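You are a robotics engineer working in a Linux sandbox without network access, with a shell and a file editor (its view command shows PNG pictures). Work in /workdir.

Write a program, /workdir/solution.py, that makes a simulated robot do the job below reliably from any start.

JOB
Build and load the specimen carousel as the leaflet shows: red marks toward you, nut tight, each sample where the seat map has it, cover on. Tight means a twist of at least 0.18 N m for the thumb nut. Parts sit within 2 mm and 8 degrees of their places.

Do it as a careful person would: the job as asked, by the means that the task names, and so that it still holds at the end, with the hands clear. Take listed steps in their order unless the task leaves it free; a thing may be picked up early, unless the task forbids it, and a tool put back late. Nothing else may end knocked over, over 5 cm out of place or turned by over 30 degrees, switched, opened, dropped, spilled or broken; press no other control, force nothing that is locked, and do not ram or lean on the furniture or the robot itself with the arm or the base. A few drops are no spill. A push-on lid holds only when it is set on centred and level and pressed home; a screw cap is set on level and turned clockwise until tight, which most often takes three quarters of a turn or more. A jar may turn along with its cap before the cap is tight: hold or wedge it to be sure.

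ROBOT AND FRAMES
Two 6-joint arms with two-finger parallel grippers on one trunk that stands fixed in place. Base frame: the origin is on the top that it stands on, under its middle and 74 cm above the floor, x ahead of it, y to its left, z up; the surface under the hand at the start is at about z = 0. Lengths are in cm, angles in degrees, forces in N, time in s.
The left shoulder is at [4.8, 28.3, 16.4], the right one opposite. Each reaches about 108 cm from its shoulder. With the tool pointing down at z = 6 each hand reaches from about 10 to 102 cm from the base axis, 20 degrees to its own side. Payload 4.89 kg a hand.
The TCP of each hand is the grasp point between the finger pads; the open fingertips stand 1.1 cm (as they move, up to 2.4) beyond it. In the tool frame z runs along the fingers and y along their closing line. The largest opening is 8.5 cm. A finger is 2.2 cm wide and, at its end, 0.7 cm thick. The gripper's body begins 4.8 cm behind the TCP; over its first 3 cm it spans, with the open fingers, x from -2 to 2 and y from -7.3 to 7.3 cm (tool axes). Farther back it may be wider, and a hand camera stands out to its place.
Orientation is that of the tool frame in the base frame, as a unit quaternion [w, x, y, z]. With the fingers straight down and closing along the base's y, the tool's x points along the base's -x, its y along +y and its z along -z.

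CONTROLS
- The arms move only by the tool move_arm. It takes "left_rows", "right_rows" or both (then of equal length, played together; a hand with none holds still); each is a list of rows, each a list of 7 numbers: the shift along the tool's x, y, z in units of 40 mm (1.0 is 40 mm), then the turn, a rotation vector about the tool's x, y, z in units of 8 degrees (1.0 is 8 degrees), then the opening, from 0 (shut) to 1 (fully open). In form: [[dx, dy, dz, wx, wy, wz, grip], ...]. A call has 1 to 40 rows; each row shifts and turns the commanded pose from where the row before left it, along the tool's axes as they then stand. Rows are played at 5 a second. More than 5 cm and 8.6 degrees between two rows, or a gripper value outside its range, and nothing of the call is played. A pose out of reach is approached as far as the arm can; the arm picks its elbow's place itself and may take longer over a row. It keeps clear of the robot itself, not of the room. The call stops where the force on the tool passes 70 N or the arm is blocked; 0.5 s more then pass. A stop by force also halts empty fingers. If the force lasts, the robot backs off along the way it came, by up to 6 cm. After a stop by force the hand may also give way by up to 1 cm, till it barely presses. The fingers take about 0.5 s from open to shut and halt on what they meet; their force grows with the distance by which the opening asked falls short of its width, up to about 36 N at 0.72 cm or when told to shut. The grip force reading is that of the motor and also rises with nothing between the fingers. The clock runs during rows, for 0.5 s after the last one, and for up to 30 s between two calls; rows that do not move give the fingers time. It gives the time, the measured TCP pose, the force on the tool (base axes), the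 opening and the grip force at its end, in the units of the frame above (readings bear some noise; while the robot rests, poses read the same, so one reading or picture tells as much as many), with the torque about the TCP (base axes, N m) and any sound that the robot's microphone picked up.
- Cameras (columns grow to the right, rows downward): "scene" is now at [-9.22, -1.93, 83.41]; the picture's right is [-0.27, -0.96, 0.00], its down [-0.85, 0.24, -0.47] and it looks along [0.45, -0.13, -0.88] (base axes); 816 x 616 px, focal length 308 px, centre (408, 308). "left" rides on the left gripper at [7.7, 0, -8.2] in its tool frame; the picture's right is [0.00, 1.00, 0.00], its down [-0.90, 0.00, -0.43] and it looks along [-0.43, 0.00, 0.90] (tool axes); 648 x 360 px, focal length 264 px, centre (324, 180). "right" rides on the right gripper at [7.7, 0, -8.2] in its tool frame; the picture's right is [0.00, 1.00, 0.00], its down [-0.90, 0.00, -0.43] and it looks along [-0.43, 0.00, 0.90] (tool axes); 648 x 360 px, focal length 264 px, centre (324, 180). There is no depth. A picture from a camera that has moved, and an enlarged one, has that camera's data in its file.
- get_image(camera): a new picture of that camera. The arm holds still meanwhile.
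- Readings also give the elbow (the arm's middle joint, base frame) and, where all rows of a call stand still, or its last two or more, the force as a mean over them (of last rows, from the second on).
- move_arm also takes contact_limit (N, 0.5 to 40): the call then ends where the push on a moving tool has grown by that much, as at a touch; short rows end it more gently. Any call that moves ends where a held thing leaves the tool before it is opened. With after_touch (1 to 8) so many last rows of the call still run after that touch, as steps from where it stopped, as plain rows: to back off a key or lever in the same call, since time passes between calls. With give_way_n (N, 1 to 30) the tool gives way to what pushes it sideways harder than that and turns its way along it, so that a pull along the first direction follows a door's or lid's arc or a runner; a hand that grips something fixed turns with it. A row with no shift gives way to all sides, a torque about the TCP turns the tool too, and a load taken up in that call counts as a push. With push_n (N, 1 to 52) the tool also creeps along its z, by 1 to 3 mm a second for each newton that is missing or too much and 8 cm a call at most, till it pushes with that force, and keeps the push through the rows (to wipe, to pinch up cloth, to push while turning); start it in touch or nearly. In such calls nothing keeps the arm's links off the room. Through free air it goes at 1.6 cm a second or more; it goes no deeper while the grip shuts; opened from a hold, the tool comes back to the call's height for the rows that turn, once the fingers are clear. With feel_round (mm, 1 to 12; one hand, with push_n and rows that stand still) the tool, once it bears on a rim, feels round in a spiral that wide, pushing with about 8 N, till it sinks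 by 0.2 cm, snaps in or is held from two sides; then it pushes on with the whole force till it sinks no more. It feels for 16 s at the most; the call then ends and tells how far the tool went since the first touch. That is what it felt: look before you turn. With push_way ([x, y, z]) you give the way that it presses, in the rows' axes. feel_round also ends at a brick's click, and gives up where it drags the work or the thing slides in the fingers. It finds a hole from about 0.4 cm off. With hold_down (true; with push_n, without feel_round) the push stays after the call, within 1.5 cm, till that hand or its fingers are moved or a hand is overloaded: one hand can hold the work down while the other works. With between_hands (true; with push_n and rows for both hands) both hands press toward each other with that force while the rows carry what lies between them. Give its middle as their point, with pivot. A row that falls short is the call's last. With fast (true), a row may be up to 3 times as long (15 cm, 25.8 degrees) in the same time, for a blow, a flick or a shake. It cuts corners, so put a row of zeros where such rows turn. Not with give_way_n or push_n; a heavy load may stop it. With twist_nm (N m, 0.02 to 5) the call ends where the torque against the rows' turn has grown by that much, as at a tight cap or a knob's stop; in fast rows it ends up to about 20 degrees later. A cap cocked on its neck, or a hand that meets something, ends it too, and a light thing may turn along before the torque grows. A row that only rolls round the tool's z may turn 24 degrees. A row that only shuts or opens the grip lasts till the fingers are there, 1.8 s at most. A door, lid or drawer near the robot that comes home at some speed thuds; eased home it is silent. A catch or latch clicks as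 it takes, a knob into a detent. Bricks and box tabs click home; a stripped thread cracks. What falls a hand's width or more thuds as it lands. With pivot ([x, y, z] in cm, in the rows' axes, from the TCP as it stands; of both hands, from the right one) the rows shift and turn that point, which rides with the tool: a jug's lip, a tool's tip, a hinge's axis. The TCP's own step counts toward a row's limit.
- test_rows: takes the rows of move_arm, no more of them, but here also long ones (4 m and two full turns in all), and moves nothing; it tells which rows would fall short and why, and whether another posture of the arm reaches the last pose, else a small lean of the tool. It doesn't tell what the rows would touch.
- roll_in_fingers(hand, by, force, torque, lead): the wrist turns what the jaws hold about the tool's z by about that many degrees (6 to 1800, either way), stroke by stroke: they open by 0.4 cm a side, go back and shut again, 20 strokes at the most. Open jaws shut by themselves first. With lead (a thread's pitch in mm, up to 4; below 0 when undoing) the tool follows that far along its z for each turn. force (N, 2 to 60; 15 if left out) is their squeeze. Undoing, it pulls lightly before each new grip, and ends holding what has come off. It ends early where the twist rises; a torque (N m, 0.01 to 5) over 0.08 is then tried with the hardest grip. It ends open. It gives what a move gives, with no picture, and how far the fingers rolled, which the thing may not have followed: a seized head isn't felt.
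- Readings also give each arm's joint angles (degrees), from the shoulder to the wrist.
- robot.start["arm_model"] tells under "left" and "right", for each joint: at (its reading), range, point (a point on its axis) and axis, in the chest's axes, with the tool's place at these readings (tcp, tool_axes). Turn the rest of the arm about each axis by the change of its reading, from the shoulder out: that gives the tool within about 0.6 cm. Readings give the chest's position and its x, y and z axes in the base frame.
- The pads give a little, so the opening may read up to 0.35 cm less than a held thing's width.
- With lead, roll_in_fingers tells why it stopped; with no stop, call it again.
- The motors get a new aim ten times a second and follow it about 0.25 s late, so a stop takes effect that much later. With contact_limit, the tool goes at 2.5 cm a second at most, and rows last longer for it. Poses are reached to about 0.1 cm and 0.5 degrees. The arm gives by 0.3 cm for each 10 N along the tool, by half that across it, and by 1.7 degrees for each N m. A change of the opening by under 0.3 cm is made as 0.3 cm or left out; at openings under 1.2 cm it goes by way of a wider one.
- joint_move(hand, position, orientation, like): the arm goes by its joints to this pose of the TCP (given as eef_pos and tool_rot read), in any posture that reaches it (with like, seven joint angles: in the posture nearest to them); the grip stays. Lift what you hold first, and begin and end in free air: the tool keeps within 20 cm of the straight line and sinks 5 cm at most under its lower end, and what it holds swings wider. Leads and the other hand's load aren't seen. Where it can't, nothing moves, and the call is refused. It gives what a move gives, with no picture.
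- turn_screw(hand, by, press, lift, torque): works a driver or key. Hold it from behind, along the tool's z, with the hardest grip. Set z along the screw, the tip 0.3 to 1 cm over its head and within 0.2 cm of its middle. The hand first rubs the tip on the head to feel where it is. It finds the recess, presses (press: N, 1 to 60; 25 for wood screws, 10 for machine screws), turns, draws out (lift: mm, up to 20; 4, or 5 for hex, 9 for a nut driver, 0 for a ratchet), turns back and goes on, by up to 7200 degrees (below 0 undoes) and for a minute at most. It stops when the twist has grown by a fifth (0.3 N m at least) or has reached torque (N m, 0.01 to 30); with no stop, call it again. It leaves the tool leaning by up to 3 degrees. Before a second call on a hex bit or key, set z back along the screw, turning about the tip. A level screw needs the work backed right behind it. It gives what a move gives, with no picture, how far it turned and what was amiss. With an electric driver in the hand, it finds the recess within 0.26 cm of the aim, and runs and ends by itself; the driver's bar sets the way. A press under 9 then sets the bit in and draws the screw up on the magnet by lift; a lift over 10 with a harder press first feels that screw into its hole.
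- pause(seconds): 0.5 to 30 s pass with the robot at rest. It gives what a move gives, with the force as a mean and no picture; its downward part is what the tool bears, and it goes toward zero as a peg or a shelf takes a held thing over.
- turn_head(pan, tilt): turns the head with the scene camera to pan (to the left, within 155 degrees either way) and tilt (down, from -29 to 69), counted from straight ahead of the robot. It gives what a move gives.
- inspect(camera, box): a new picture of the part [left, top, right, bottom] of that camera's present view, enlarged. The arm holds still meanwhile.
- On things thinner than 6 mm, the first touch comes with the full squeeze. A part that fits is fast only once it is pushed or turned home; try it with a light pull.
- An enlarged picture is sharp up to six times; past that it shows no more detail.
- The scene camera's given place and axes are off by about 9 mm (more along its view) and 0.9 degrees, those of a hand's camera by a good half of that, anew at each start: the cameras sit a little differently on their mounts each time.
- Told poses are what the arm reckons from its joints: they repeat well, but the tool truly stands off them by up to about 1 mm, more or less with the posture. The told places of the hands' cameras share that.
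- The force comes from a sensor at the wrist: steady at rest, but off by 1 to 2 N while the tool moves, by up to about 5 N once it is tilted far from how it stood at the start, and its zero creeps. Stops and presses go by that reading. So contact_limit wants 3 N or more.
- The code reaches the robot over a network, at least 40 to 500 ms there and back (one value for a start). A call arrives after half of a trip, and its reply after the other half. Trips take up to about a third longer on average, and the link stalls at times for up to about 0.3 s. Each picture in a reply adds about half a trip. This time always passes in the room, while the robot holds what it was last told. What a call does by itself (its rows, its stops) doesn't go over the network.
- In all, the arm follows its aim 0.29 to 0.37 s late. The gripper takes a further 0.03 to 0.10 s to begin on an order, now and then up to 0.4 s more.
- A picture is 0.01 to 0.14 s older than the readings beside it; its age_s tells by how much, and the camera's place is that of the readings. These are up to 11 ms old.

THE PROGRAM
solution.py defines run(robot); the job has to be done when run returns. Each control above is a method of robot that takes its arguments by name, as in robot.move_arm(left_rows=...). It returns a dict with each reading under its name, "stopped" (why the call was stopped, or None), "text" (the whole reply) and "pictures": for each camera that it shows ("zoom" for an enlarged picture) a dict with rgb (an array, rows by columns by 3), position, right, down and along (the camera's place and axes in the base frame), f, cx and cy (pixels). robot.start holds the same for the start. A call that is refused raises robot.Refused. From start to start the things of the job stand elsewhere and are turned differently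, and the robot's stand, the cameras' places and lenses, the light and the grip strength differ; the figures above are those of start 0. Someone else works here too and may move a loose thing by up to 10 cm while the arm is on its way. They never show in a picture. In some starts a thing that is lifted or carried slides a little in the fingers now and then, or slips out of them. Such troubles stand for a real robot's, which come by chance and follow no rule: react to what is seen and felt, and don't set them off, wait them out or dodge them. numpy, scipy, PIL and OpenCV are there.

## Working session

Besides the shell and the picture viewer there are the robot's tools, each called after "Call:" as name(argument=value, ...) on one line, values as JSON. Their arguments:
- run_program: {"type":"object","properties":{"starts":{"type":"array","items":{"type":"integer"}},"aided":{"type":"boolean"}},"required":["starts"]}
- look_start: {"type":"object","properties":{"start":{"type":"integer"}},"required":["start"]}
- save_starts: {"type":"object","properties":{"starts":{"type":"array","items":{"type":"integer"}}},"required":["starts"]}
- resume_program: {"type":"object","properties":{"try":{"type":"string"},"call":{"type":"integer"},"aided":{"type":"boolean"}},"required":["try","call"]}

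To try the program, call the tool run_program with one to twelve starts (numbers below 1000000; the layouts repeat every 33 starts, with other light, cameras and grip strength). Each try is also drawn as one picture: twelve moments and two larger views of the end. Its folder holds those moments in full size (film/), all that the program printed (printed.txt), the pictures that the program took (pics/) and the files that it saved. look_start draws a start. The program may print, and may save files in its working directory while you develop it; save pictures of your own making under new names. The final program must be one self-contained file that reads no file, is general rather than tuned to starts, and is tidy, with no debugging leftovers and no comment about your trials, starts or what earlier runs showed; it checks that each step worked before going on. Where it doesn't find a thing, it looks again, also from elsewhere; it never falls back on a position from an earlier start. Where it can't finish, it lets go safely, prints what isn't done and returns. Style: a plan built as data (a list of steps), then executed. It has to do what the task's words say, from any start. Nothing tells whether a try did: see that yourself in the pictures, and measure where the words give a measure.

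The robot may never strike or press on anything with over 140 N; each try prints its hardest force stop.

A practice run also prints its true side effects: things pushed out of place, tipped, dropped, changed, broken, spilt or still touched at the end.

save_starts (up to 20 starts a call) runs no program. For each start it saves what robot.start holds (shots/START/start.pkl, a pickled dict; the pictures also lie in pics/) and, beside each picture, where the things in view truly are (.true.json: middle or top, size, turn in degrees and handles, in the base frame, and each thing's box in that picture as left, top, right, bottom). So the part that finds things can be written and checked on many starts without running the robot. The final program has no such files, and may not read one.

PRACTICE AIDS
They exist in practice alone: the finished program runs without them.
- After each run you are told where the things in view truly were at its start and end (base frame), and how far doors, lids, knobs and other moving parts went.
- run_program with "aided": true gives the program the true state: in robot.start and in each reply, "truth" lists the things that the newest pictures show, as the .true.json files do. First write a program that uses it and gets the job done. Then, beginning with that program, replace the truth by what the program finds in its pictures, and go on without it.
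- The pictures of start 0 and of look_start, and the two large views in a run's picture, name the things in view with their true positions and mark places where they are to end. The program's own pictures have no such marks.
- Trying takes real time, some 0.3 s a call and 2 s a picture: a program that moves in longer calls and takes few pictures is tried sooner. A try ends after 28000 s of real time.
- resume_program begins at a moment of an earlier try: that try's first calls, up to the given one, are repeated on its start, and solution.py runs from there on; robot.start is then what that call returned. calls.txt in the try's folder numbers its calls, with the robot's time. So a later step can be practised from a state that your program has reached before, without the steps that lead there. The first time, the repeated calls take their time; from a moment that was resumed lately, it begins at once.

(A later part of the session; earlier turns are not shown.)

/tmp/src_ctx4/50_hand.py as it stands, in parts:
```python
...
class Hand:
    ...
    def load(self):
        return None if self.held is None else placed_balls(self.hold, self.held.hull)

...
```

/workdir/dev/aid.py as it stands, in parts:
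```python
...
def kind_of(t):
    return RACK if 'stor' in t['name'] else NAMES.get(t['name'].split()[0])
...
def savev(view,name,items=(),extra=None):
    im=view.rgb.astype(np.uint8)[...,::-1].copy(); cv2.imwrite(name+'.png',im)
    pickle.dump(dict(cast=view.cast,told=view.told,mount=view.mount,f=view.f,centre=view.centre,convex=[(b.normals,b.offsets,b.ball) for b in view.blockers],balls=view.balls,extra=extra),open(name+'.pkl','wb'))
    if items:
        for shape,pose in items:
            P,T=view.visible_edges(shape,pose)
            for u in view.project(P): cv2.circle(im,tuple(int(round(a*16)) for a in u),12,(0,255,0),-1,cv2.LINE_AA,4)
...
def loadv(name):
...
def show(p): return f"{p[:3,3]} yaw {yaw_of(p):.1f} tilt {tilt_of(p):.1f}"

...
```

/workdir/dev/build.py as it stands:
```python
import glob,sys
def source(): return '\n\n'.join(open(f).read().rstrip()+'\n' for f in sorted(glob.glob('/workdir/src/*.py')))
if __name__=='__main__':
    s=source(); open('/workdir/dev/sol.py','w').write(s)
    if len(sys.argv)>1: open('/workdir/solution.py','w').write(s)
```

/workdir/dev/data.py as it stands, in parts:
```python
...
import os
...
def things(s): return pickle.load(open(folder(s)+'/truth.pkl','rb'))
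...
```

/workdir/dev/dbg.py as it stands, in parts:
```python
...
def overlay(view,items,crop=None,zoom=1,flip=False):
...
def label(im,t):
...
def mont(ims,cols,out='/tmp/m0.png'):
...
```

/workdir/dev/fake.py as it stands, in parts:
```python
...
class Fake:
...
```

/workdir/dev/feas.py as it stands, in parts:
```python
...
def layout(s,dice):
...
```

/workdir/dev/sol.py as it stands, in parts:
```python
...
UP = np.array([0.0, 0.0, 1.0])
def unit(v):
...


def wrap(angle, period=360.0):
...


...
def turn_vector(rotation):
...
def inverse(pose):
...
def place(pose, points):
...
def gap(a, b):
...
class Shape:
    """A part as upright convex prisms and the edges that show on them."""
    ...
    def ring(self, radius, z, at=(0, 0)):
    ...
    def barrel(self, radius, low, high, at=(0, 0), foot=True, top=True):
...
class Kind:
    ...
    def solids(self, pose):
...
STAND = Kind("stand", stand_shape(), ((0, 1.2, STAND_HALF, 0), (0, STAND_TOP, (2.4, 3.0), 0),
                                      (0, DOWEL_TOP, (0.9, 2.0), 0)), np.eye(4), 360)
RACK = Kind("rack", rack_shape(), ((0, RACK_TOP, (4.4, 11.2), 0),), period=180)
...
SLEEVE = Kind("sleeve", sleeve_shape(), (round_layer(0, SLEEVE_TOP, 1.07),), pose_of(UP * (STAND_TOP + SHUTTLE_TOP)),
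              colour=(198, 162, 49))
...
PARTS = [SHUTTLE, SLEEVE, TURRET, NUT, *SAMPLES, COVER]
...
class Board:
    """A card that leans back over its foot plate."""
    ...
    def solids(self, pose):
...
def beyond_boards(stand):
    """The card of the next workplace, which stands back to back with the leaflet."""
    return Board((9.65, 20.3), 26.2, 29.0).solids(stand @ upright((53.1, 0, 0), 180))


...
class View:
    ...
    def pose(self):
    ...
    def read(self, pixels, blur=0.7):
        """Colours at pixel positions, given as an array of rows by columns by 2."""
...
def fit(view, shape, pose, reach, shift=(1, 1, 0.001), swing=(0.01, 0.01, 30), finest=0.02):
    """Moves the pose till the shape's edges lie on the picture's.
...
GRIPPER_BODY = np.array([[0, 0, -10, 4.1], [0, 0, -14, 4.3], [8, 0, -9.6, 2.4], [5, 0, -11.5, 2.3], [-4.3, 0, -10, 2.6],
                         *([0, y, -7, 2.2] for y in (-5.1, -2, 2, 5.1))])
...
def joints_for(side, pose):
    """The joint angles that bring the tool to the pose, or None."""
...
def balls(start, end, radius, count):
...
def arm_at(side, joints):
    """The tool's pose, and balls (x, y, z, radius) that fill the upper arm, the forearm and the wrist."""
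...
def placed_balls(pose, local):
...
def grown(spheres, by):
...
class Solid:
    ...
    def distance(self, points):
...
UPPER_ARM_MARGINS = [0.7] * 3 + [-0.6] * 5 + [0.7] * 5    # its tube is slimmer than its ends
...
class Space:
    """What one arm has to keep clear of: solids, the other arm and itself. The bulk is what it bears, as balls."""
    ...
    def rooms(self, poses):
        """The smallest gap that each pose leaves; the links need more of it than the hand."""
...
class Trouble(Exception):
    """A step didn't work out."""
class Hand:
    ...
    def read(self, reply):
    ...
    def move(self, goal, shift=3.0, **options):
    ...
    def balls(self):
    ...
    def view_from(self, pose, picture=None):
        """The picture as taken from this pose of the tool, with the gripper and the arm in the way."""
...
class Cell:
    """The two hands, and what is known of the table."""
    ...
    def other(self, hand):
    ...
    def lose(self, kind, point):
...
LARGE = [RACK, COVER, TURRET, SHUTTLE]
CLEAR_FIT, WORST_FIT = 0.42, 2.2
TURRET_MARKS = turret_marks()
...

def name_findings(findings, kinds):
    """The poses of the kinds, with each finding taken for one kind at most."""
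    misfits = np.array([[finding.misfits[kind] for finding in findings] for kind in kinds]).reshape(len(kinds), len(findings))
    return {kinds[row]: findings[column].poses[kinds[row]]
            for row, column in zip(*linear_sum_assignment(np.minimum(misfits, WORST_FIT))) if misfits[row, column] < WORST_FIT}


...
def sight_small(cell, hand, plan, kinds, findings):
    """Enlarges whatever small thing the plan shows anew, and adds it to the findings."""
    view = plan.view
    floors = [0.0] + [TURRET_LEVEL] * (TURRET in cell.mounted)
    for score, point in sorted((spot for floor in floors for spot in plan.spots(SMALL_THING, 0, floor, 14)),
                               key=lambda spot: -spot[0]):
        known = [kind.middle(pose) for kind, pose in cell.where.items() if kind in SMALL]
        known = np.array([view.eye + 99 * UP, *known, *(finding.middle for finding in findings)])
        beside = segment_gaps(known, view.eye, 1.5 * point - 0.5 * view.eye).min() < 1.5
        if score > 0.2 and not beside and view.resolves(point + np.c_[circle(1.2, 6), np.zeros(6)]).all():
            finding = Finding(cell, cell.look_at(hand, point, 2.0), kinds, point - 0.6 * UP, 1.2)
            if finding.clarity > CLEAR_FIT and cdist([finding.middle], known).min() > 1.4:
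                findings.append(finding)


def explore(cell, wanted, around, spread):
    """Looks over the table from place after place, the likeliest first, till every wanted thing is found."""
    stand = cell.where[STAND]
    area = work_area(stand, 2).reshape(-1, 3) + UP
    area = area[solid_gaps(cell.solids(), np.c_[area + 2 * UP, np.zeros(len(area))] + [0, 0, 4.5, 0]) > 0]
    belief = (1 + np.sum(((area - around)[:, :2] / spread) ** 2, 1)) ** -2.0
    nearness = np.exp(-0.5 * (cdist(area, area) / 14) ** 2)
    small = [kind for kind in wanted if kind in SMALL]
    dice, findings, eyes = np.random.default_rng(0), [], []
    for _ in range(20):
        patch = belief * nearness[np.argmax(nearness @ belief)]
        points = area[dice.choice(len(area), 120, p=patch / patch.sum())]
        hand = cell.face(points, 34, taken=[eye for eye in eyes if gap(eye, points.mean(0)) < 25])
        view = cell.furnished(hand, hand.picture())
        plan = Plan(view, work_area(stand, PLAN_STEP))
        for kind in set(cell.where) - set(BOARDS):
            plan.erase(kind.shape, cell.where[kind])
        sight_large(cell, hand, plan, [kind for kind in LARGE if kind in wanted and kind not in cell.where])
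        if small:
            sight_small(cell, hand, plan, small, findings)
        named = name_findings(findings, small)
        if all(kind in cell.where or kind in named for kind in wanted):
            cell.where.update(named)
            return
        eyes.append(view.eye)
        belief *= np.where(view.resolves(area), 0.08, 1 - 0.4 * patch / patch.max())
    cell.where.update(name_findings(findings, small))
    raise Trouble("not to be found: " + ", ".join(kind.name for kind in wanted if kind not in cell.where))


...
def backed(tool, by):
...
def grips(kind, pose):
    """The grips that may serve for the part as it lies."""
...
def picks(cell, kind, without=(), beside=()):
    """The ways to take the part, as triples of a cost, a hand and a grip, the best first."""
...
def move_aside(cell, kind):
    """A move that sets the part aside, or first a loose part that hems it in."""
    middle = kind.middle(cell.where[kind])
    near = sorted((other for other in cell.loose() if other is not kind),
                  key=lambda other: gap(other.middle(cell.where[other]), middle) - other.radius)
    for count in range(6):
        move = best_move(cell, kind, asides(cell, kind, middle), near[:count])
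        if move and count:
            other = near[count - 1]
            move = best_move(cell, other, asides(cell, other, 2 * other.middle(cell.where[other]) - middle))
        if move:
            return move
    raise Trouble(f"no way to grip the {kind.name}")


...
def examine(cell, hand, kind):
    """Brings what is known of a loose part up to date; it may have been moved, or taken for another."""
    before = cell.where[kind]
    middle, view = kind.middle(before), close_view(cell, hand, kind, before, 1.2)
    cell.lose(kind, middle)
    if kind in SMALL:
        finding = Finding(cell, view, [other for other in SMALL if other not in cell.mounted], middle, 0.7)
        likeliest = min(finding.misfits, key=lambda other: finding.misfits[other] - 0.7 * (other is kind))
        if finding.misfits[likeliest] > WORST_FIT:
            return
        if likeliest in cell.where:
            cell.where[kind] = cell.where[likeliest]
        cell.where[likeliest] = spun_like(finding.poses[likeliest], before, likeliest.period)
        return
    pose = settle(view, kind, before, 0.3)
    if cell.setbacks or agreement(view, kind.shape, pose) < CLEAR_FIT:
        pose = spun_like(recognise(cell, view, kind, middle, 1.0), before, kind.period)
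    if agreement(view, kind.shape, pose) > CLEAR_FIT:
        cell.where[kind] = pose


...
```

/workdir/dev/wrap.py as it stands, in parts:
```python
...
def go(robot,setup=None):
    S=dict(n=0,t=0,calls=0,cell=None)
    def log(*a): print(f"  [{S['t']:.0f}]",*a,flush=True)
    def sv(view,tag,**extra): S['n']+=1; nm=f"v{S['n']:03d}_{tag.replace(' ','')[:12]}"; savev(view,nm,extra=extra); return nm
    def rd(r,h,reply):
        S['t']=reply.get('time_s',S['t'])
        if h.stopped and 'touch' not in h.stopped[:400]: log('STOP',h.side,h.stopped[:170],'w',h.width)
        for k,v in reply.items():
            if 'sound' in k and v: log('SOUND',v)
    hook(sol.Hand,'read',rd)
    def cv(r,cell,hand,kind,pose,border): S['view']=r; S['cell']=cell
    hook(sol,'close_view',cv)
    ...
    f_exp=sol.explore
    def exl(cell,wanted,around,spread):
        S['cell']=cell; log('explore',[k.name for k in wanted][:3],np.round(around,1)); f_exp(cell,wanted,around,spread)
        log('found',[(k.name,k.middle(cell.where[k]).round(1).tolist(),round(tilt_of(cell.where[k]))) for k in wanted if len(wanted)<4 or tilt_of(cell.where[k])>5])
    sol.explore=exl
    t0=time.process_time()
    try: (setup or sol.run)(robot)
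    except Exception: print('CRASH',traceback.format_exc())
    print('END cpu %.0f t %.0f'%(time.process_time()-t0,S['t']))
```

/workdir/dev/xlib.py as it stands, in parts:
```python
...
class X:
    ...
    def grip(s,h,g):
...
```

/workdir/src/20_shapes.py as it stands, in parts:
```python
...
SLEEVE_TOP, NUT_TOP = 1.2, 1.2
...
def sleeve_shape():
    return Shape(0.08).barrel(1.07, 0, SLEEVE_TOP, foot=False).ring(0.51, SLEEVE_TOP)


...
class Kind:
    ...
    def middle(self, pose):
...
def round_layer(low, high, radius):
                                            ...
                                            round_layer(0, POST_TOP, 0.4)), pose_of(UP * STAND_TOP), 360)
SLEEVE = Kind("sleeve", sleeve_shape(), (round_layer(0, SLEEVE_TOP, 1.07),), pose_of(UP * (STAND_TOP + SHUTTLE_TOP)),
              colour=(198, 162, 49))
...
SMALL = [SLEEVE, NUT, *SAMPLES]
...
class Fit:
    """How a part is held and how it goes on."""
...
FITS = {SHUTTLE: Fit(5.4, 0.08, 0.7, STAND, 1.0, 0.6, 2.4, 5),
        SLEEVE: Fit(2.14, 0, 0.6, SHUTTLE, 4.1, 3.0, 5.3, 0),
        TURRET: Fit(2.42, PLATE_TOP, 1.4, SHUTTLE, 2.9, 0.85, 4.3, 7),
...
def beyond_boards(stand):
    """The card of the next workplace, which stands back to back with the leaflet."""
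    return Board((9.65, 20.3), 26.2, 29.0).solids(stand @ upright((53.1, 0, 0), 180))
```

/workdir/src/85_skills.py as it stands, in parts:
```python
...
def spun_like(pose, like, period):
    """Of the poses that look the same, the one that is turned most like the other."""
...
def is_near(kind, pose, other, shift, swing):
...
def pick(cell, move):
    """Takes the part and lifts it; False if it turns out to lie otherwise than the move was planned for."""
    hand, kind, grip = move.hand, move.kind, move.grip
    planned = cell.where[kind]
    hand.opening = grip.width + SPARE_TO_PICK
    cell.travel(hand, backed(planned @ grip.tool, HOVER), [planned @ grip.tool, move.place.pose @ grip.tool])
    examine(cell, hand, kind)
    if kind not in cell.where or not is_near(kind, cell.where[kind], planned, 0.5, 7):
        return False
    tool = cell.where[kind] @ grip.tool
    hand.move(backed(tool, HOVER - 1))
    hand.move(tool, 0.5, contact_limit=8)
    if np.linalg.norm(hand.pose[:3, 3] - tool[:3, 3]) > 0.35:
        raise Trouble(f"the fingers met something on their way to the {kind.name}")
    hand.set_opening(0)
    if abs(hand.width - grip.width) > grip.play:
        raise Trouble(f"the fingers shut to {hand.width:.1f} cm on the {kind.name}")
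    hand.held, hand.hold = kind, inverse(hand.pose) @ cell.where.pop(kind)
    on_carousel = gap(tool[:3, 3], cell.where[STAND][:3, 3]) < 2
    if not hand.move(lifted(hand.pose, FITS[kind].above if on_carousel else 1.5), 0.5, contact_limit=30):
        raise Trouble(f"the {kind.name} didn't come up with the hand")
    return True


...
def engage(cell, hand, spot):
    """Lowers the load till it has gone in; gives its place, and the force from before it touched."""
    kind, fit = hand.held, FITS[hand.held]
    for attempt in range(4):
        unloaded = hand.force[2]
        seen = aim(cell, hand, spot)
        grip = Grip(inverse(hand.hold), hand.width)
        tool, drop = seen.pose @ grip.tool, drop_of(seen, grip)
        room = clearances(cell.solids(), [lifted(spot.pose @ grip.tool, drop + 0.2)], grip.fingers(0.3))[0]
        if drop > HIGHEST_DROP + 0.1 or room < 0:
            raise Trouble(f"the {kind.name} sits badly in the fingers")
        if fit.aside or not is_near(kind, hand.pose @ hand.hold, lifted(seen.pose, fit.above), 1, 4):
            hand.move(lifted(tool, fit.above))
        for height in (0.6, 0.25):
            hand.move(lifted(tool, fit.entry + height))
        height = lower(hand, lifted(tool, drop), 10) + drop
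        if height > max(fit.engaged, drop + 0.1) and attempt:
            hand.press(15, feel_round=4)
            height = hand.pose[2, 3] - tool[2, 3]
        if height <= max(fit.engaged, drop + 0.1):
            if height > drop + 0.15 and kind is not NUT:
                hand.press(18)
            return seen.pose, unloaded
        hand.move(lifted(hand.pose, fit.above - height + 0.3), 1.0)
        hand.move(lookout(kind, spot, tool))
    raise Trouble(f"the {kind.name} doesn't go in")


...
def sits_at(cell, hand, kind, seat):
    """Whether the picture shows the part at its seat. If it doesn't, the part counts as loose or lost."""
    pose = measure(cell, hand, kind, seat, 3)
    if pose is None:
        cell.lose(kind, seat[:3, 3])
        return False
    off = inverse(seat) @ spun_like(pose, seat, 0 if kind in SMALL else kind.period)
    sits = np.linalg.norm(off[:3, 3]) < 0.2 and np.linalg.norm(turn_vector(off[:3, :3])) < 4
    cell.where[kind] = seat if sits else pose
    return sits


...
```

```bash
cd /workdir/dev; export OMP_NUM_THREADS=1 OPENBLAS_NUM_THREADS=1; cat > t9.py <<'E'
import sys; sys.argv=sys.argv[:1]
from feas import *
R=Fake(3); C=Cell(R); C.where=layout(3,np.random.default_rng(3)); C.unknown=beyond_boards(C.where[STAND])
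print(show(C.where[STAND]),show(C.where[SLEEVE]),show(C.where[LEAFLET]),show(C.where[SEAT_MAP]))
S=C.solids([SLEEVE]); res=[]
for h in C.hands:
    sp=Space(h.side,GRIPPER_BODY,S,C.other(h).balls()[:4])
    for g in grips(SLEEVE,C.where[SLEEVE]):
        t=C.where[SLEEVE]@g.tool; r=min(sp.rooms([t,backed(t,5)]))
        if np.isfinite(r): res.append((r,h.side,g.pitch,t))
res.sort(key=lambda e:-e[0])
for r,side,p,t in res[:6]:
    _,u,f,w=arm_at(side,joints_for(side,t)); B=np.vstack([grown(u[8:],UPPER_ARM_MARGINS),grown(np.vstack([f,w]),.7),placed_balls(t,GRIPPER_BODY)])
    G=np.array([s.distance(B[:,:3])-B[:,3] for s in S]); i,j=np.unravel_index(G.argmin(),G.shape)
    print(round(r,2),side,p,joints_for(side,t).round(0),'solid',i,S[i].pose[:3,3],S[i].half,'ball',j,B[j], np.sort(G.min(1))[:3])
for n,t in things(3).items():
    if kind_of(t) is None: print(t)
E
python3 t9.py
```

```text
[74.514  4.524  0.   ] yaw -179.9 tilt 0.0 [93.4 12.6  0. ] yaw 34.0 tilt 0.0 [45.1 16.5  0. ] yaw -178.0 tilt 0.0 [ 42.3 -26.6   0. ] yaw 176.0 tilt 0.0
-0.19 left -41 [  13.   59.   68.  167.  101. -167.] solid 11 [19.288  4.429 12.955] [ 0.3   20.3   14.978] ball 5 [22.499 23.865 28.518  4.6  ] [-0.188  4.664  4.712]
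-0.19 left 41 [ 13.  59.  68. 167. 101.  13.] solid 11 [19.288  4.429 12.955] [ 0.3   20.3   14.978] ball 5 [22.499 23.865 28.518  4.6  ] [-0.188  1.414  2.106]
-0.2 left -33 [  13.   59.   63.  154.   99. -166.] solid 11 [19.288  4.429 12.955] [ 0.3   20.3   14.978] ball 5 [22.614 24.071 28.666  4.6  ] [-0.205  4.966  5.203]
-0.2 left 33 [ 13.  59.  63. 154.  99.  14.] solid 11 [19.288  4.429 12.955] [ 0.3   20.3   14.978] ball 5 [22.614 24.071 28.666  4.6  ] [-0.205  3.259  3.705]
-0.39 left 33 [ 10.  58.  66. 156.  90.  -1.] solid 11 [19.288  4.429 12.955] [ 0.3   20.3   14.978] ball 5 [23.191 24.922 29.078  4.6  ] [-0.395  3.642  4.149]
-0.52 left 41 [ 10.  58.  71. 170.  89.  -1.] solid 11 [19.288  4.429 12.955] [ 0.3   20.3   14.978] ball 5 [23.265 24.922 28.976  4.6  ] [-0.518  2.018  2.37 ]
{'name': 'leaflet', 'centre': [45.1, 16.5, 13.3], 'size': [42.0, 19.3, 26.5], 'yaw': 92.0, 'tilt': 0, 'foot_top_z': [0.0, 26.5]}
{'name': 'seat map', 'centre': [42.3, -26.6, 12.8], 'size': [24.0, 16.4, 25.7], 'yaw': 86.0, 'tilt': 0, 'foot_top_z': [0.0, 25.7]}
```

```bash
cd /workdir; python3 - <<'E'
import re
def sub(f,a,b):
    s=open(f).read(); assert s.count(a)==1,(f,a,s.count(a)); open(f,'w').write(s.replace(a,b))
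sub('src/20_shapes.py','(53.1, 0, 0)','(52.3, 0, 0)')
sub('src/20_shapes.py','''    return Shape(0.08).barrel(1.07, 0, SLEEVE_TOP, foot=False).ring(0.51, SLEEVE_TOP)''','''    shape = Shape(0.08).barrel(1.1, 0, SLEEVE_TOP - 0.05, foot=False)
    return shape.ring(1.05, SLEEVE_TOP).ring(0.51, SLEEVE_TOP)''')
sub('src/20_shapes.py','round_layer(0, SLEEVE_TOP, 1.07)','round_layer(0, SLEEVE_TOP, 1.1)')
sub('src/20_shapes.py','SLEEVE: Fit(2.14','SLEEVE: Fit(2.2')
f='src/85_skills.py'
sub(f,'''    if kind not in cell.where or not is_near(kind, cell.where[kind], planned, 0.5, 7):
        return False
    tool = cell.where[kind] @ grip.tool
''','''    seen = cell.where.get(kind)
    if seen is not None and move.place.onto is None and kind in SMALL:
        seen = spun_like(seen, planned, 0)
    if seen is None or not is_near(kind, seen, planned, 0.5, 7):
        return False
    tool = seen @ grip.tool
''')
sub(f,'''    hand.held, hand.hold = kind, inverse(hand.pose) @ cell.where.pop(kind)
''','''    hand.held, hand.hold = kind, inverse(hand.pose) @ seen
    del cell.where[kind]
''')
sub(f,'''        if height > max(fit.engaged, drop + 0.1) and attempt:
''','''        if height > max(fit.engaged, drop + 0.1):
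''')
sub(f,'''    for attempt in range(4):
''','''    for _ in range(3):
''')
sub(f,'''    sits = np.linalg.norm(off[:3, 3]) < 0.2 and np.linalg.norm(turn_vector(off[:3, :3])) < 4
''','''    miss, sight = kind.middle(pose) - kind.middle(seat), unit(kind.middle(seat) - hand.view_from(hand.pose).eye)
    sits = np.linalg.norm(miss - 0.7 * (miss @ sight) * sight) < 0.15 and np.linalg.norm(turn_vector(off[:3, :3])) < 5
''')
f='dev/wrap.py'
sub(f,'''    def log(*a): print(f"  [{S['t']:.0f}]",*a,flush=True)''','''    LOG=open('log.txt','w')
    def log(*a): print(f"[{S['t']:.0f}]",*a,file=LOG,flush=True)
    sol.print=lambda m: (log('##',m),m.startswith('Done') or print(m[:110]))''')
sub(f,"'touch' not in h.stopped[:400]","'changed by as much' not in h.stopped[:400]")
sub(f,"        if h.stopped and","        S['reply']=reply\n        if h.stopped and")
sub(f,"savev(view,nm,extra=extra)","savev(view,nm,extra=dict(extra,side=S.get('side'),t=S['t']))")
sub(f,"S['view']=r; S['cell']=cell","S['view']=r; S['cell']=cell; S['side']=hand.side")
E
python3 dev/build.py; cat solution.py; cat > /tmp/sub.py <<'E'
def sub(f,a,b):
    f=f if '/' in f else __import__('glob').glob(f'/workdir/src/{f}*')[0]
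    s=open(f).read(); assert s.count(a)==1,(f,a,s.count(a)); open(f,'w').write(s.replace(a,b))
E
cp /tmp/sub.py dev/sub.py
```

```text
import sys; sys.path.insert(0,'/workdir/dev')
from wrap import go
def run(robot): go(robot)
```

Call:
run_program(starts=[9,3])

```text
start 9: the program ran to its end; ended at 126 s after 67 calls; force stops 0; side effects: none; picture: runs/027_start9/film.png
truly, at the start (base frame, cm): stage shuttle middle [29.3, -17.8, 2.8], turned 43.0 degrees; height sleeve middle [41.5, -23.8, 0.6], turned 162.0 degrees; stub turret middle [27.3, -37.8, 1.0], turned 98.0 degrees; beam current cup middle [23.0, 4.7, 1.0], turned -78.0 degrees; garnet sample middle [27.6, 40.0, 1.0], turned -110.0 degrees; alumina sample middle [38.8, -9.4, 1.0], turned 45.0 degrees; malachite sample middle [6.9, 3.4, 1.0], turned 149.0 degrees; sulphur sample middle [35.2, 31.3, 1.0], turned -121.0 degrees; graphite sample middle [12.3, -3.9, 1.0], turned -89.0 degrees; rhodonite sample middle [31.4, -10.5, 1.0], turned -56.0 degrees; azurite sample middle [34.7, -3.7, 1.0], turned 45.0 degrees; carnelian sample middle [11.7, 21.6, 1.0], turned 165.0 degrees; fluorite sample middle [33.4, 23.3, 1.0], turned 129.0 degrees; dust cover middle [39.5, 12.3, 2.7], turned -85.0 degrees; thumb nut middle [24.7, -27.7, 0.6], turned -95.0 degrees; seat map middle [57.0, 25.6, 12.8], turned -89.0 degrees
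truly, at the end (base frame, cm): stage shuttle middle [29.3, -17.8, 2.8], turned 43.0 degrees; height sleeve middle [41.5, -23.8, 0.6], turned 162.0 degrees; stub turret middle [27.3, -37.8, 1.0], turned 98.0 degrees; beam current cup middle [23.0, 4.7, 1.0], turned -78.0 degrees; garnet sample middle [27.6, 40.0, 1.0], turned -110.0 degrees; alumina sample middle [38.8, -9.4, 1.0], turned 45.0 degrees; malachite sample middle [6.9, 3.4, 1.0], turned 149.0 degrees; sulphur sample middle [35.2, 31.3, 1.0], turned -121.0 degrees; graphite sample middle [12.3, -3.9, 1.0], turned -89.0 degrees; rhodonite sample middle [31.4, -10.5, 1.0], turned -56.0 degrees; azurite sample middle [34.7, -3.7, 1.0], turned 45.0 degrees; carnelian sample middle [11.7, 21.6, 1.0], turned 165.0 degrees; fluorite sample middle [33.4, 23.3, 1.0], turned 129.0 degrees; dust cover middle [39.5, 12.3, 2.7], turned -85.0 degrees; thumb nut middle [24.7, -27.7, 0.6], turned -95.0 degrees; leaflet middle [57.4, -14.5, 13.3], turned -90.0 degrees
no way to grip the beam current cup; trying again
no way to grip the beam current cup; trying again
no way to grip the beam current cup; trying again
no way to grip the beam current cup; trying again
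no way to grip the beam current cup; trying again
no way to grip the beam current cup; trying again
no way to grip the beam current cup; trying again
Stopped: the beam current cup can't be brought to its place. Not done: clear the stand; put the shuttle on the
END cpu 54 t 126

start 3: the program ran to its end; ended at 250 s after 123 calls; force stops 0; side effects: none; picture: runs/027_start3/film.png
truly, at the start (base frame, cm): stage shuttle middle [60.4, 29.8, 2.8], turned 164.0 degrees; height sleeve middle [93.4, 12.6, 0.6], turned -56.0 degrees; stub turret middle [81.7, 36.2, 1.0], turned -12.0 degrees; beam current cup middle [69.4, 16.8, 1.0], turned 132.0 degrees; garnet sample middle [63.9, -22.4, 1.0], turned -125.0 degrees; alumina sample middle [76.0, 13.8, 1.0], turned 31.0 degrees; malachite sample middle [88.2, -6.7, 1.0], turned -120.0 degrees; sulphur sample middle [55.0, -25.4, 1.0], turned -138.0 degrees; graphite sample middle [86.7, -1.6, 1.0], turned 46.0 degrees; rhodonite sample middle [93.9, -6.9, 1.0], turned -71.0 degrees; azurite sample middle [82.1, 2.5, 1.0], turned -145.0 degrees; carnelian sample middle [63.7, -1.2, 1.0], turned 120.0 degrees; fluorite sample middle [75.1, -37.3, 1.0], turned 86.0 degrees; dust cover middle [60.0, -12.5, 2.7], turned 90.0 degrees; thumb nut middle [61.8, 16.9, 0.6], turned -25.0 degrees; leaflet middle [45.1, 16.5, 13.3], turned 92.0 degrees
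truly, at the end (base frame, cm): stage shuttle middle [74.5, 4.5, 6.3], turned 90.0 degrees; height sleeve middle [93.4, 12.6, 0.6], turned -56.0 degrees; stub turret middle [81.7, 36.2, 1.0], turned -12.0 degrees; beam current cup middle [69.4, 16.8, 1.0], turned 132.0 degrees; garnet sample middle [63.9, -22.4, 1.0], turned -125.0 degrees; alumina sample middle [71.2, -8.0, 1.9], turned 1.0 degrees; malachite sample middle [88.2, -6.7, 1.0], turned -120.0 degrees; sulphur sample middle [55.0, -25.4, 1.0], turned -138.0 degrees; graphite sample middle [86.7, -1.6, 1.0], turned 46.0 degrees; rhodonite sample middle [93.9, -6.9, 1.0], turned -71.0 degrees; azurite sample middle [75.8, -8.0, 1.9], turned -163.0 degrees; carnelian sample middle [63.7, -1.2, 1.0], turned 120.0 degrees; fluorite sample middle [75.1, -37.3, 1.0], turned 86.0 degrees; dust cover middle [60.0, -12.5, 2.7], turned 90.0 degrees; thumb nut middle [61.8, 16.9, 0.6], turned -25.0 degrees; seat map middle [42.3, -26.6, 12.8], turned 86.0 degrees
no way to grip the sleeve; trying again
no way to grip the sleeve; trying again
no way to grip the sleeve; trying again
no way to grip the sleeve; trying again
no way to grip the sleeve; trying again
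no way to grip the sleeve; trying again
no way to grip the sleeve; trying again
Stopped: the sleeve can't be brought to its place. Not done: put the sleeve on the post; put the turret on the
END cpu 79 t 250
```

```bash
cd /workdir; head -8 runs/027_start9/log.txt | cut -c1-250; echo; head -40 runs/027_start3/log.txt | cut -c1-200; cat > dev/t9.py <<'E'
from dbg import *
K={k.name:k for k in [STAND,RACK,*PARTS]}
ims=[]
for f in sorted(glob.glob(f'/workdir/runs/{sys.argv[1]}/v*_z.pkl')):
    v=loadv(f); e=v.extra; m=sorted(e['misfits'].items(),key=lambda x:x[1]); k=K[m[0][0]]
    im=overlay(v,[(k.shape,e['poses'][k.name])],(e['middle'],300,300),1)
    ims.append(label(cv2.resize(im,(200,200),interpolation=cv2.INTER_AREA),f"{e['middle'][:2].round(0)} {e['clarity']:.2f} {m[0][0][:4]} {m[0][1]:.1f}"))
mont(ims,6)
E
cp dev/t9.py dev/zs.py; cd dev; python3 zs.py 027_start9
```

```text
[54] explore ['rack', 'shuttle', 'sleeve'] [25.5 -4.5  0. ]
[117] found [('beam current cup', [30.1, 0.5, 1.1], 107), ('sulphur', [23.0, 4.6, 1.0], 180)]
[117] ## Done: find the stand and the parts
[117] ## no way to grip the beam current cup; trying again
[117] ## no way to grip the beam current cup; trying again
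[117] ## no way to grip the beam current cup; trying again
[117] ## no way to grip the beam current cup; trying again
[117] ## no way to grip the beam current cup; trying again

[56] explore ['rack', 'shuttle', 'sleeve'] [74.5  4.5  0. ]
[123] found []
[123] ## Done: find the stand and the parts
[123] MOVE alumina left [76.  13.8  1. ] tilt 0 pitch 0 cost 0.0 -> rack
[140] examine v020_ealumina d [-0.01 -0.02 -0.  ] r [0. 0. 0.] ag 0.88 tilt 0 alum:0.0 beam:0.8
[154] hold v021_halumina tool-frame d [ 0.01 -0.08  0.03] r [ 0.5 -1.   0. ] ag 0.89 w 1.88
[154] measure v022_mrack d [-0.03 -0.1  -0.09] r [-0.   0.   0.1] ag 0.83
[161] lower -0.02 xy [0.04 0.02] F [-1.2  0.7  8.6]
[166] measure v023_malumina d [0.08 0.03 0.03] r [ 0.4 -0.3 -0. ] ag 0.69
[166] MOVE azurite left [82.1  2.6  1. ] tilt 0 pitch 12 cost 1.2 -> rack
[174] examine v024_eazurite d [-0.03  0.02 -0.  ] r [-0.   0.   0.9] ag 0.89 tilt 0 azur:0.6 fluo:6.3
[188] hold v025_hazurite tool-frame d [ 0.   -0.05  0.04] r [-0.2 -0.  -0.3] ag 0.89 w 1.88
[188] measure v026_mrack d [ 0.   -0.07 -0.08] r [-0.  -0.   0.1] ag 0.81
[195] lower -0.03 xy [ 0.02 -0.03] F [0.  0.6 4.8]
[199] measure v027_mazurite d [0.   0.01 0.05] r [-0.4  0.1 -0.6] ag 0.90
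[199] ## Done: clear the stand
[199] MOVE shuttle left [60.4 29.9  2.8] tilt 0 pitch 0 cost 0.0 -> stand
[208] examine v028_eshuttle d [ 0.   -0.13  0.  ] r [-0. -0. -0.] ag 0.92 tilt 0 
[222] hold v029_hshuttle tool-frame d [-0.   -0.07  0.02] r [-0.1 -0.1 -0.2] ag 0.83 w 5.39
[222] measure v030_mstand d [-0.01 -0.02 -0.01] r [ 0. -0. -0.] ag 0.84
[230] lower 0.04 xy [ 0.01 -0.02] F [-1.4  2.6  5.1]
[236] measure v031_mshuttle d [ 0.01 -0.02  0.04] r [ 0.  -0.   0.4] ag 0.86
[236] ## Done: put the shuttle on the dowels
[236] ## no way to grip the sleeve; trying again
[236] ## no way to grip the sleeve; trying again
[236] ## no way to grip the sleeve; trying again
[236] ## no way to grip the sleeve; trying again
[236] ## no way to grip the sleeve; trying again
[236] ## no way to grip the sleeve; trying again
[236] ## no way to grip the sleeve; trying again
[236] ## Stopped: the sleeve can't be brought to its place. Not done: put the sleeve on the post; put the turret on the post; screw the thumb nut tight; put the beam current cup in seat 1; put the gar
```

View /tmp/m0.png

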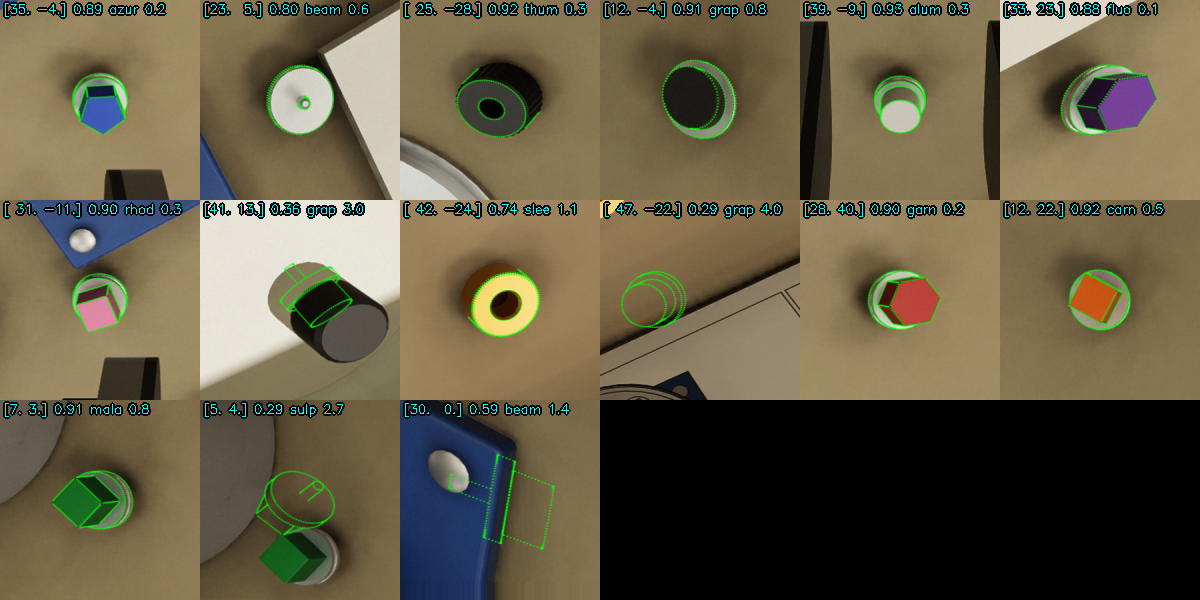

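```bash
cd /workdir/dev; export OMP_NUM_THREADS=1 OPENBLAS_NUM_THREADS=1; cat > t10.py <<'E'
import sys; sys.argv=sys.argv[:1]
from feas import *
R=Fake(3); C=Cell(R); C.where=layout(3,np.random.default_rng(3)); C.unknown=beyond_boards(C.where[STAND])
S=C.solids([SLEEVE]); res=[]
for h in C.hands:
    sp=Space(h.side,GRIPPER_BODY,S,C.other(h).balls()[:4])
    for g in grips(SLEEVE,C.where[SLEEVE]):
        t=C.where[SLEEVE]@g.tool; r=min(sp.rooms([t,backed(t,5)]))
        if np.isfinite(r): res.append((r,h.side,g.pitch,t))
res.sort(key=lambda e:-e[0])
for r,side,p,t in res[:16]:
    _,u,f,w=arm_at(side,joints_for(side,t)); B=np.vstack([grown(u[8:],UPPER_ARM_MARGINS),grown(np.vstack([f,w]),.7),placed_balls(t,GRIPPER_BODY)])
    G=np.array([s.distance(B[:,:3])-B[:,3] for s in S]); i,j=np.unravel_index(G.argmin(),G.shape)
    print(round(r,2),side,p,joints_for(side,t).round(0),'solid',i,S[i].pose[:3,3].round(1),'ball',j,B[j].round(1), np.sort(G.min(1))[:3])
print([(round(c,1),h.side,g.pitch) for c,h,g in picks(C,SLEEVE)][:10])
E
python3 t10.py; cat ../runs/025_start3/printed.txt | cut -c1-200 | head -30; ls ../runs/025*
```

```text
0.34 left -33 [  13.   59.   63.  154.   99. -166.] solid 11 [20.1  4.4 13. ] ball 6 [26.6 23.2 31.1  4.6] [0.342 4.962 5.66 ]
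0.34 left 33 [ 13.  59.  63. 154.  99.  14.] solid 11 [20.1  4.4 13. ] ball 6 [26.6 23.2 31.1  4.6] [0.342 3.256 3.704]
0.22 left 33 [ 10.  58.  66. 156.  90.  -1.] solid 11 [20.1  4.4 13. ] ball 5 [23.2 24.9 29.1  4.6] [0.216 3.64  4.145]
0.18 left -41 [  13.   59.   68.  167.  101. -167.] solid 11 [20.1  4.4 13. ] ball 6 [26.4 22.9 30.9  4.6] [0.178 4.662 4.708]
0.18 left 41 [ 13.  59.  68. 167. 101.  13.] solid 11 [20.1  4.4 13. ] ball 6 [26.4 22.9 30.9  4.6] [0.178 1.412 2.106]
0.1 left 41 [ 10.  58.  71. 170.  89.  -1.] solid 11 [20.1  4.4 13. ] ball 5 [23.3 24.9 29.   4.6] [0.096 2.018 2.366]
-0.14 left 33 [  7.  57.  66. 155.  80. -16.] solid 11 [20.1  4.4 13. ] ball 5 [23.9 25.8 29.2  4.6] [-0.142  4.145  5.123]
-0.14 left -33 [  7.  57.  66. 155.  80. 164.] solid 11 [20.1  4.4 13. ] ball 5 [23.9 25.8 29.2  4.6] [-0.142  5.123  5.424]
-0.19 left -24 [  12.   60.   55.  138.   96. -165.] solid 11 [20.1  4.4 13. ] ball 6 [27.1 23.4 30.6  4.6] [-0.19   4.051  5.147]
-0.19 left 24 [ 12.  60.  55. 138.  96.  15.] solid 11 [20.1  4.4 13. ] ball 6 [27.1 23.4 30.6  4.6] [-0.19   4.051  5.147]
-0.29 left 24 [ 10.  59.  58. 140.  90.  -1.] solid 11 [20.1  4.4 13. ] ball 5 [23.5 24.9 28.6  4.6] [-0.286  4.398  5.188]
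-0.31 left -41 [  7.  57.  71. 168.  77. 165.] solid 11 [20.1  4.4 13. ] ball 5 [24.2 26.  29.1  4.6] [-0.309  4.896  4.9  ]
-0.31 left 41 [  7.  57.  71. 168.  77. -15.] solid 11 [20.1  4.4 13. ] ball 5 [24.2 26.  29.1  4.6] [-0.309  2.366  4.398]
-0.47 left -33 [  15.   61.   58.  147.  108. -150.] solid 11 [20.1  4.4 13. ] ball 6 [26.2 22.2 30.2  4.6] [-0.474  3.665  5.455]
-0.47 left 33 [ 15.  61.  58. 147. 108.  30.] solid 11 [20.1  4.4 13. ] ball 6 [26.2 22.2 30.2  4.6] [-0.474  2.896  3.379]
-0.52 left -33 [  5.  58.  64. 149.  71. 149.] solid 11 [20.1  4.4 13. ] ball 5 [24.7 26.5 29.   4.6] [-0.522  4.534  5.069]
[]
86 True None [-0.033  0.03  -0.033] [ 13.4  48.2  81.  161.4  97.2  11.3] gap 3.39 [ 0.7  0.3 -0.3]
90 True None [-0.013  0.02  -0.033] [ 12.7  52.4  72.5 157.   96.8  10.7] gap 1.55 [ 0.8  0.  -0.9]
92 True None [0.007 0.03  0.027] [ 12.4  54.6  68.3 155.8  96.8  10.3] gap 0.62 [ 1.1  0.5 -0.3]
93.4 True None [ 0.007 -0.03  -0.063] [ 12.2  56.3  64.3 152.9  96.6  10.2] gap -0.09 [ 1.7  0.3 -0.5]
94.5 True None [0.027 0.01  0.167] [ 11.9  57.5  61.9 152.   96.2  10.1] gap -0.61 [ 0.8  0.5 -1.2]
95.5 True None [0.047 0.05  0.257] [ 11.8  58.8  59.1 150.4  96.4   9.9] gap -1.11 [ 0.9  0.4 -0.5]
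96.5 True None [-0.023  0.     0.147] [ 11.7  60.1  56.6 149.3  96.4   9.8] gap -1.60 [ 0.9 -0.4 -0.8]
97.5 False stopped in row 3 (left hand): the arm was blocked (upper arm on something outside); the commanded pose is now the measured one [-1.403 -0.08   1.767] [ 11.8  58.4  57.7 149.3  96.5   9.8] g
calls.txt
film
film.png
g086.0.png
g090.0.png
g092.0.png
g093.4.png
g094.5.png
g095.5.png
g096.5.png
g097.5.png
pics
printed.txt
solution.py
```

```bash
cd /workdir/dev; cat chk.py; cat > t9.py <<'E'
from data import *
real=[];ghost=[]
for d in sorted(glob.glob('/workdir/runs/02[467]_start*')):
    s=int(d.split('start')[1])%33; T=[t for t in things(s).values() if kind_of(t) in SMALL]
    for f in sorted(glob.glob(d+'/z*.pkl')+glob.glob(d+'/v*_z.pkl')):
        e=pickle.load(open(f,'rb'))['extra']
        if not isinstance(e,dict): e=dict(middle=e[1],clarity=e[2])
        t=min(T,key=lambda t:gap(t['centre'],e['middle']))
        (real if gap(t['centre'],e['middle'])<.7 else ghost).append((round(e['clarity'],2),s,t['name'][:5],t['tilt']))
print(len(real),sorted(real)[:25]); print(len(ghost),sorted(ghost)[::-1][:15])
E
python3 t9.py
```

```text
from data import *
for d in sorted(glob.glob(f'/workdir/runs/{sys.argv[1]}_start*')):
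    s=int(d.split('start')[1])%33; W=pickle.load(open(d+'/where.pkl','rb')); bad=[]; E=[]
    for n,t in things(s).items():
        k=kind_of(t)
        if k is None:
            nm=t['name']
            if nm=='leaflet' and gap(t['centre'],CAL[s,'left'][1][:3,3])>45: continue
            p=W[nm]; e=gap(p[:3,3],t['centre']); y=wrap(yaw_of(p)-t['yaw']-90,180)
            if e>1 or abs(y)>3: bad.append(f'{nm} {e:.1f} {y:.0f}')
            continue
        if k.name not in W: bad.append('MISSING '+k.name); continue
        p=W[k.name]; e=np.linalg.norm(k.middle(p)-t['centre']); E.append(e); y=wrap(yaw_of(p)-t['yaw']-90,k.period) if k in LARGE and k.period else 0
        if e>.35 or abs(tilt_of(p)-t['tilt'])>8 or abs(y)>3: bad.append(f"{k.name} {(k.middle(p)-t['centre']).round(1)} tilt {tilt_of(p):.0f}/{t['tilt']} yaw {y:.0f}")
    print(d[-7:],'views',len(glob.glob(d+'/w*.png')),'zooms',len(glob.glob(d+'/z*.png')),len(glob.glob(d+'/b*.png')),'med %.2f'%np.median(E),bad,open(d+'/printed.txt').read().strip().replace('\n','|')[-200:])
70 [(0.74, 9, 'heigh', 0), (0.8, 9, 'beam ', 180), (0.82, 3, 'heigh', 0), (0.83, 3, 'malac', 0), (0.83, 3, 'malac', 0), (0.83, 3, 'thumb', 0), (0.84, 3, 'thumb', 0), (0.84, 9, 'beam ', 180), (0.86, 3, 'heigh', 0), (0.86, 3, 'sulph', 0), (0.87, 3, 'garne', 0), (0.87, 3, 'rhodo', 0), (0.87, 5, 'sulph', 0), (0.87, 23, 'azuri', 0), (0.87, 23, 'fluor', 0), (0.88, 3, 'alumi', 0), (0.88, 3, 'fluor', 0), (0.88, 3, 'graph', 0), (0.88, 3, 'graph', 0), (0.88, 3, 'rhodo', 0), (0.88, 5, 'carne', 0), (0.88, 5, 'fluor', 0), (0.88, 9, 'fluor', 0), (0.88, 23, 'rhodo', 0), (0.89, 3, 'alumi', 0)]
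28 [(0.59, 9, 'azuri', 0), (0.55, 9, 'fluor', 0), (0.51, 9, 'thumb', 0), (0.5, 3, 'beam ', 0), (0.49, 5, 'malac', 0), (0.39, 5, 'malac', 0), (0.38, 23, 'sulph', 41), (0.38, 5, 'sulph', 0), (0.38, 3, 'carne', 0), (0.36, 9, 'fluor', 0), (0.36, 9, 'fluor', 0), (0.36, 3, 'alumi', 0), (0.35, 23, 'sulph', 41), (0.31, 23, 'beam ', 0), (0.3, 3, 'beam ', 0)]
```

```bash
cd /workdir; python3 - <<'E'
import sys; sys.path.insert(0,'dev')
from sub import sub
sub('20','Board((9.65, 20.3), 26.2, 29.0)','Board((9.65, 20.3), 25.6, 29.0)')
sub('70','CLEAR_FIT, WORST_FIT = 0.42, 2.2','CLEAR_FIT, SURE_FIT, WORST_FIT = 0.42, 0.66, 2.2')
sub('70','''        known = np.array([view.eye + 99 * UP, *known, *(finding.middle for finding in findings)])
''','''        known = np.array([view.eye + 99 * UP, *known, *(finding.middle for finding in sure_ones(findings))])
''')
sub('70','''                findings.append(finding)
''','''                alike = [other for other in findings if gap(other.middle, finding.middle) < 1.4]
                findings[:] = [other for other in findings if other not in alike]
                findings.append(max([finding, *alike], key=lambda other: other.clarity))
''')
sub('70','''        named = name_findings(findings, small)
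''','''        named = name_findings(sure_ones(findings), small)
''')
sub('70','''def name_findings(''','''def sure_ones(findings):
    return [finding for finding in findings if finding.clarity > SURE_FIT]


def name_findings(''')
sub('70','''    raise Trouble("not to be found: " + ", ".join(kind.name for kind in wanted if kind not in cell.where))''','''    if missing := [kind.name for kind in wanted if kind not in cell.where]:
        raise Trouble("not to be found: " + ", ".join(missing))''')
sub('80','''    raise Trouble(f"no way to grip the {kind.name}")''','''    cell.lose(kind, middle)
    raise Trouble(f"no way to grip the {kind.name}")''')
sub('/workdir/dev/wrap.py',"    print('END cpu","    if S['cell']: pickle.dump({getattr(k,'name',None) or ('leaflet' if k is LEAFLET else 'seat map'):p for k,p in S['cell'].where.items()},open('where.pkl','wb'))\n    print('END cpu")
E
python3 dev/build.py
```

```text
(no output)
```

Call:
run_program(starts=[9,3])

```text
start 9: the program ran to its end; ended at 677 s after 255 calls; force stops 0; side effects: none; picture: runs/028_start9/film.png
truly, at the start (base frame, cm): stage shuttle middle [29.3, -17.8, 2.8], turned 43.0 degrees; height sleeve middle [41.5, -23.8, 0.6], turned 162.0 degrees; stub turret middle [27.3, -37.8, 1.0], turned 98.0 degrees; beam current cup middle [23.0, 4.7, 1.0], turned -78.0 degrees; garnet sample middle [27.6, 40.0, 1.0], turned -110.0 degrees; alumina sample middle [38.8, -9.4, 1.0], turned 45.0 degrees; malachite sample middle [6.9, 3.4, 1.0], turned 149.0 degrees; sulphur sample middle [35.2, 31.3, 1.0], turned -121.0 degrees; graphite sample middle [12.3, -3.9, 1.0], turned -89.0 degrees; rhodonite sample middle [31.4, -10.5, 1.0], turned -56.0 degrees; azurite sample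 middle [34.7, -3.7, 1.0], turned 45.0 degrees; carnelian sample middle [11.7, 21.6, 1.0], turned 165.0 degrees; fluorite sample middle [33.4, 23.3, 1.0], turned 129.0 degrees; dust cover middle [39.5, 12.3, 2.7], turned -85.0 degrees; thumb nut middle [24.7, -27.7, 0.6], turned -95.0 degrees; seat map middle [57.0, 25.6, 12.8], turned -89.0 degrees
truly, at the end (base frame, cm): stage shuttle middle [25.5, -4.5, 6.3], turned -89.0 degrees; height sleeve middle [25.5, -4.5, 5.5], turned 150.0 degrees; stub turret middle [25.5, -4.5, 7.1], turned -88.0 degrees; beam current cup middle [10.6, -14.1, 0.8], turned -72.0 degrees; garnet sample middle [27.6, 40.0, 1.0], turned -110.0 degrees; alumina sample middle [38.8, -9.4, 1.0], turned 45.0 degrees; malachite sample middle [6.9, 3.4, 1.0], turned 149.0 degrees; sulphur sample middle [35.2, 31.3, 1.0], turned -121.0 degrees; graphite sample middle [12.3, -3.9, 1.0], turned -89.0 degrees; rhodonite sample middle [24.2, 8.0, 1.9], turned -60.0 degrees; azurite sample middle [35.7, -0.8, 0.9], turned -48.0 degrees; carnelian sample middle [11.7, 21.6, 1.0], turned 165.0 degrees; fluorite sample middle [33.4, 23.3, 1.0], turned 129.0 degrees; dust cover middle [39.5, 12.3, 2.7], turned -85.0 degrees; thumb nut middle [25.5, -4.5, 8.7], turned -86.0 degrees; stub storage block middle [26.5, 17.0, 0.8], turned -90.0 degrees
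the azurite slipped out of the fingers; trying again
Stopped: the beam current cup can't be brought to its place. Not done: put the beam current cup in seat 1; put
END cpu 132 t 677

start 3: the program ran to its end; ended at 246 s after 122 calls; force stops 0; side effects: none; picture: runs/028_start3/film.png
truly, at the start (base frame, cm): stage shuttle middle [60.4, 29.8, 2.8], turned 164.0 degrees; height sleeve middle [93.4, 12.6, 0.6], turned -56.0 degrees; stub turret middle [81.7, 36.2, 1.0], turned -12.0 degrees; beam current cup middle [69.4, 16.8, 1.0], turned 132.0 degrees; garnet sample middle [63.9, -22.4, 1.0], turned -125.0 degrees; alumina sample middle [76.0, 13.8, 1.0], turned 31.0 degrees; malachite sample middle [88.2, -6.7, 1.0], turned -120.0 degrees; sulphur sample middle [55.0, -25.4, 1.0], turned -138.0 degrees; graphite sample middle [86.7, -1.6, 1.0], turned 46.0 degrees; rhodonite sample middle [93.9, -6.9, 1.0], turned -71.0 degrees; azurite sample middle [82.1, 2.5, 1.0], turned -145.0 degrees; carnelian sample middle [63.7, -1.2, 1.0], turned 120.0 degrees; fluorite sample middle [75.1, -37.3, 1.0], turned 86.0 degrees; dust cover middle [60.0, -12.5, 2.7], turned 90.0 degrees; thumb nut middle [61.8, 16.9, 0.6], turned -25.0 degrees; leaflet middle [45.1, 16.5, 13.3], turned 92.0 degrees
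truly, at the end (base frame, cm): stage shuttle middle [60.4, 29.8, 2.8], turned 164.0 degrees; height sleeve middle [93.4, 12.6, 0.6], turned -56.0 degrees; stub turret middle [81.7, 36.2, 1.0], turned -12.0 degrees; beam current cup middle [69.4, 16.8, 1.0], turned 132.0 degrees; garnet sample middle [63.9, -22.4, 1.0], turned -125.0 degrees; alumina sample middle [76.0, 13.8, 1.0], turned 31.0 degrees; malachite sample middle [88.2, -6.7, 1.0], turned -120.0 degrees; sulphur sample middle [55.0, -25.4, 1.0], turned -138.0 degrees; graphite sample middle [86.7, -1.6, 1.0], turned 46.0 degrees; rhodonite sample middle [93.9, -6.9, 1.0], turned -71.0 degrees; azurite sample middle [82.1, 2.5, 1.0], turned -145.0 degrees; carnelian sample middle [63.7, -1.2, 1.0], turned 120.0 degrees; fluorite sample middle [75.1, -37.3, 1.0], turned 86.0 degrees; dust cover middle [60.0, -12.5, 2.7], turned 90.0 degrees; thumb nut middle [61.8, 16.9, 0.6], turned -25.0 degrees; leaflet middle [45.1, 16.5, 13.3], turned 92.0 degrees
Stopped: not to be found: turret. Not done: find the stand and the parts; clear the stand; put the shuttle on 
END cpu 83 t 246
```

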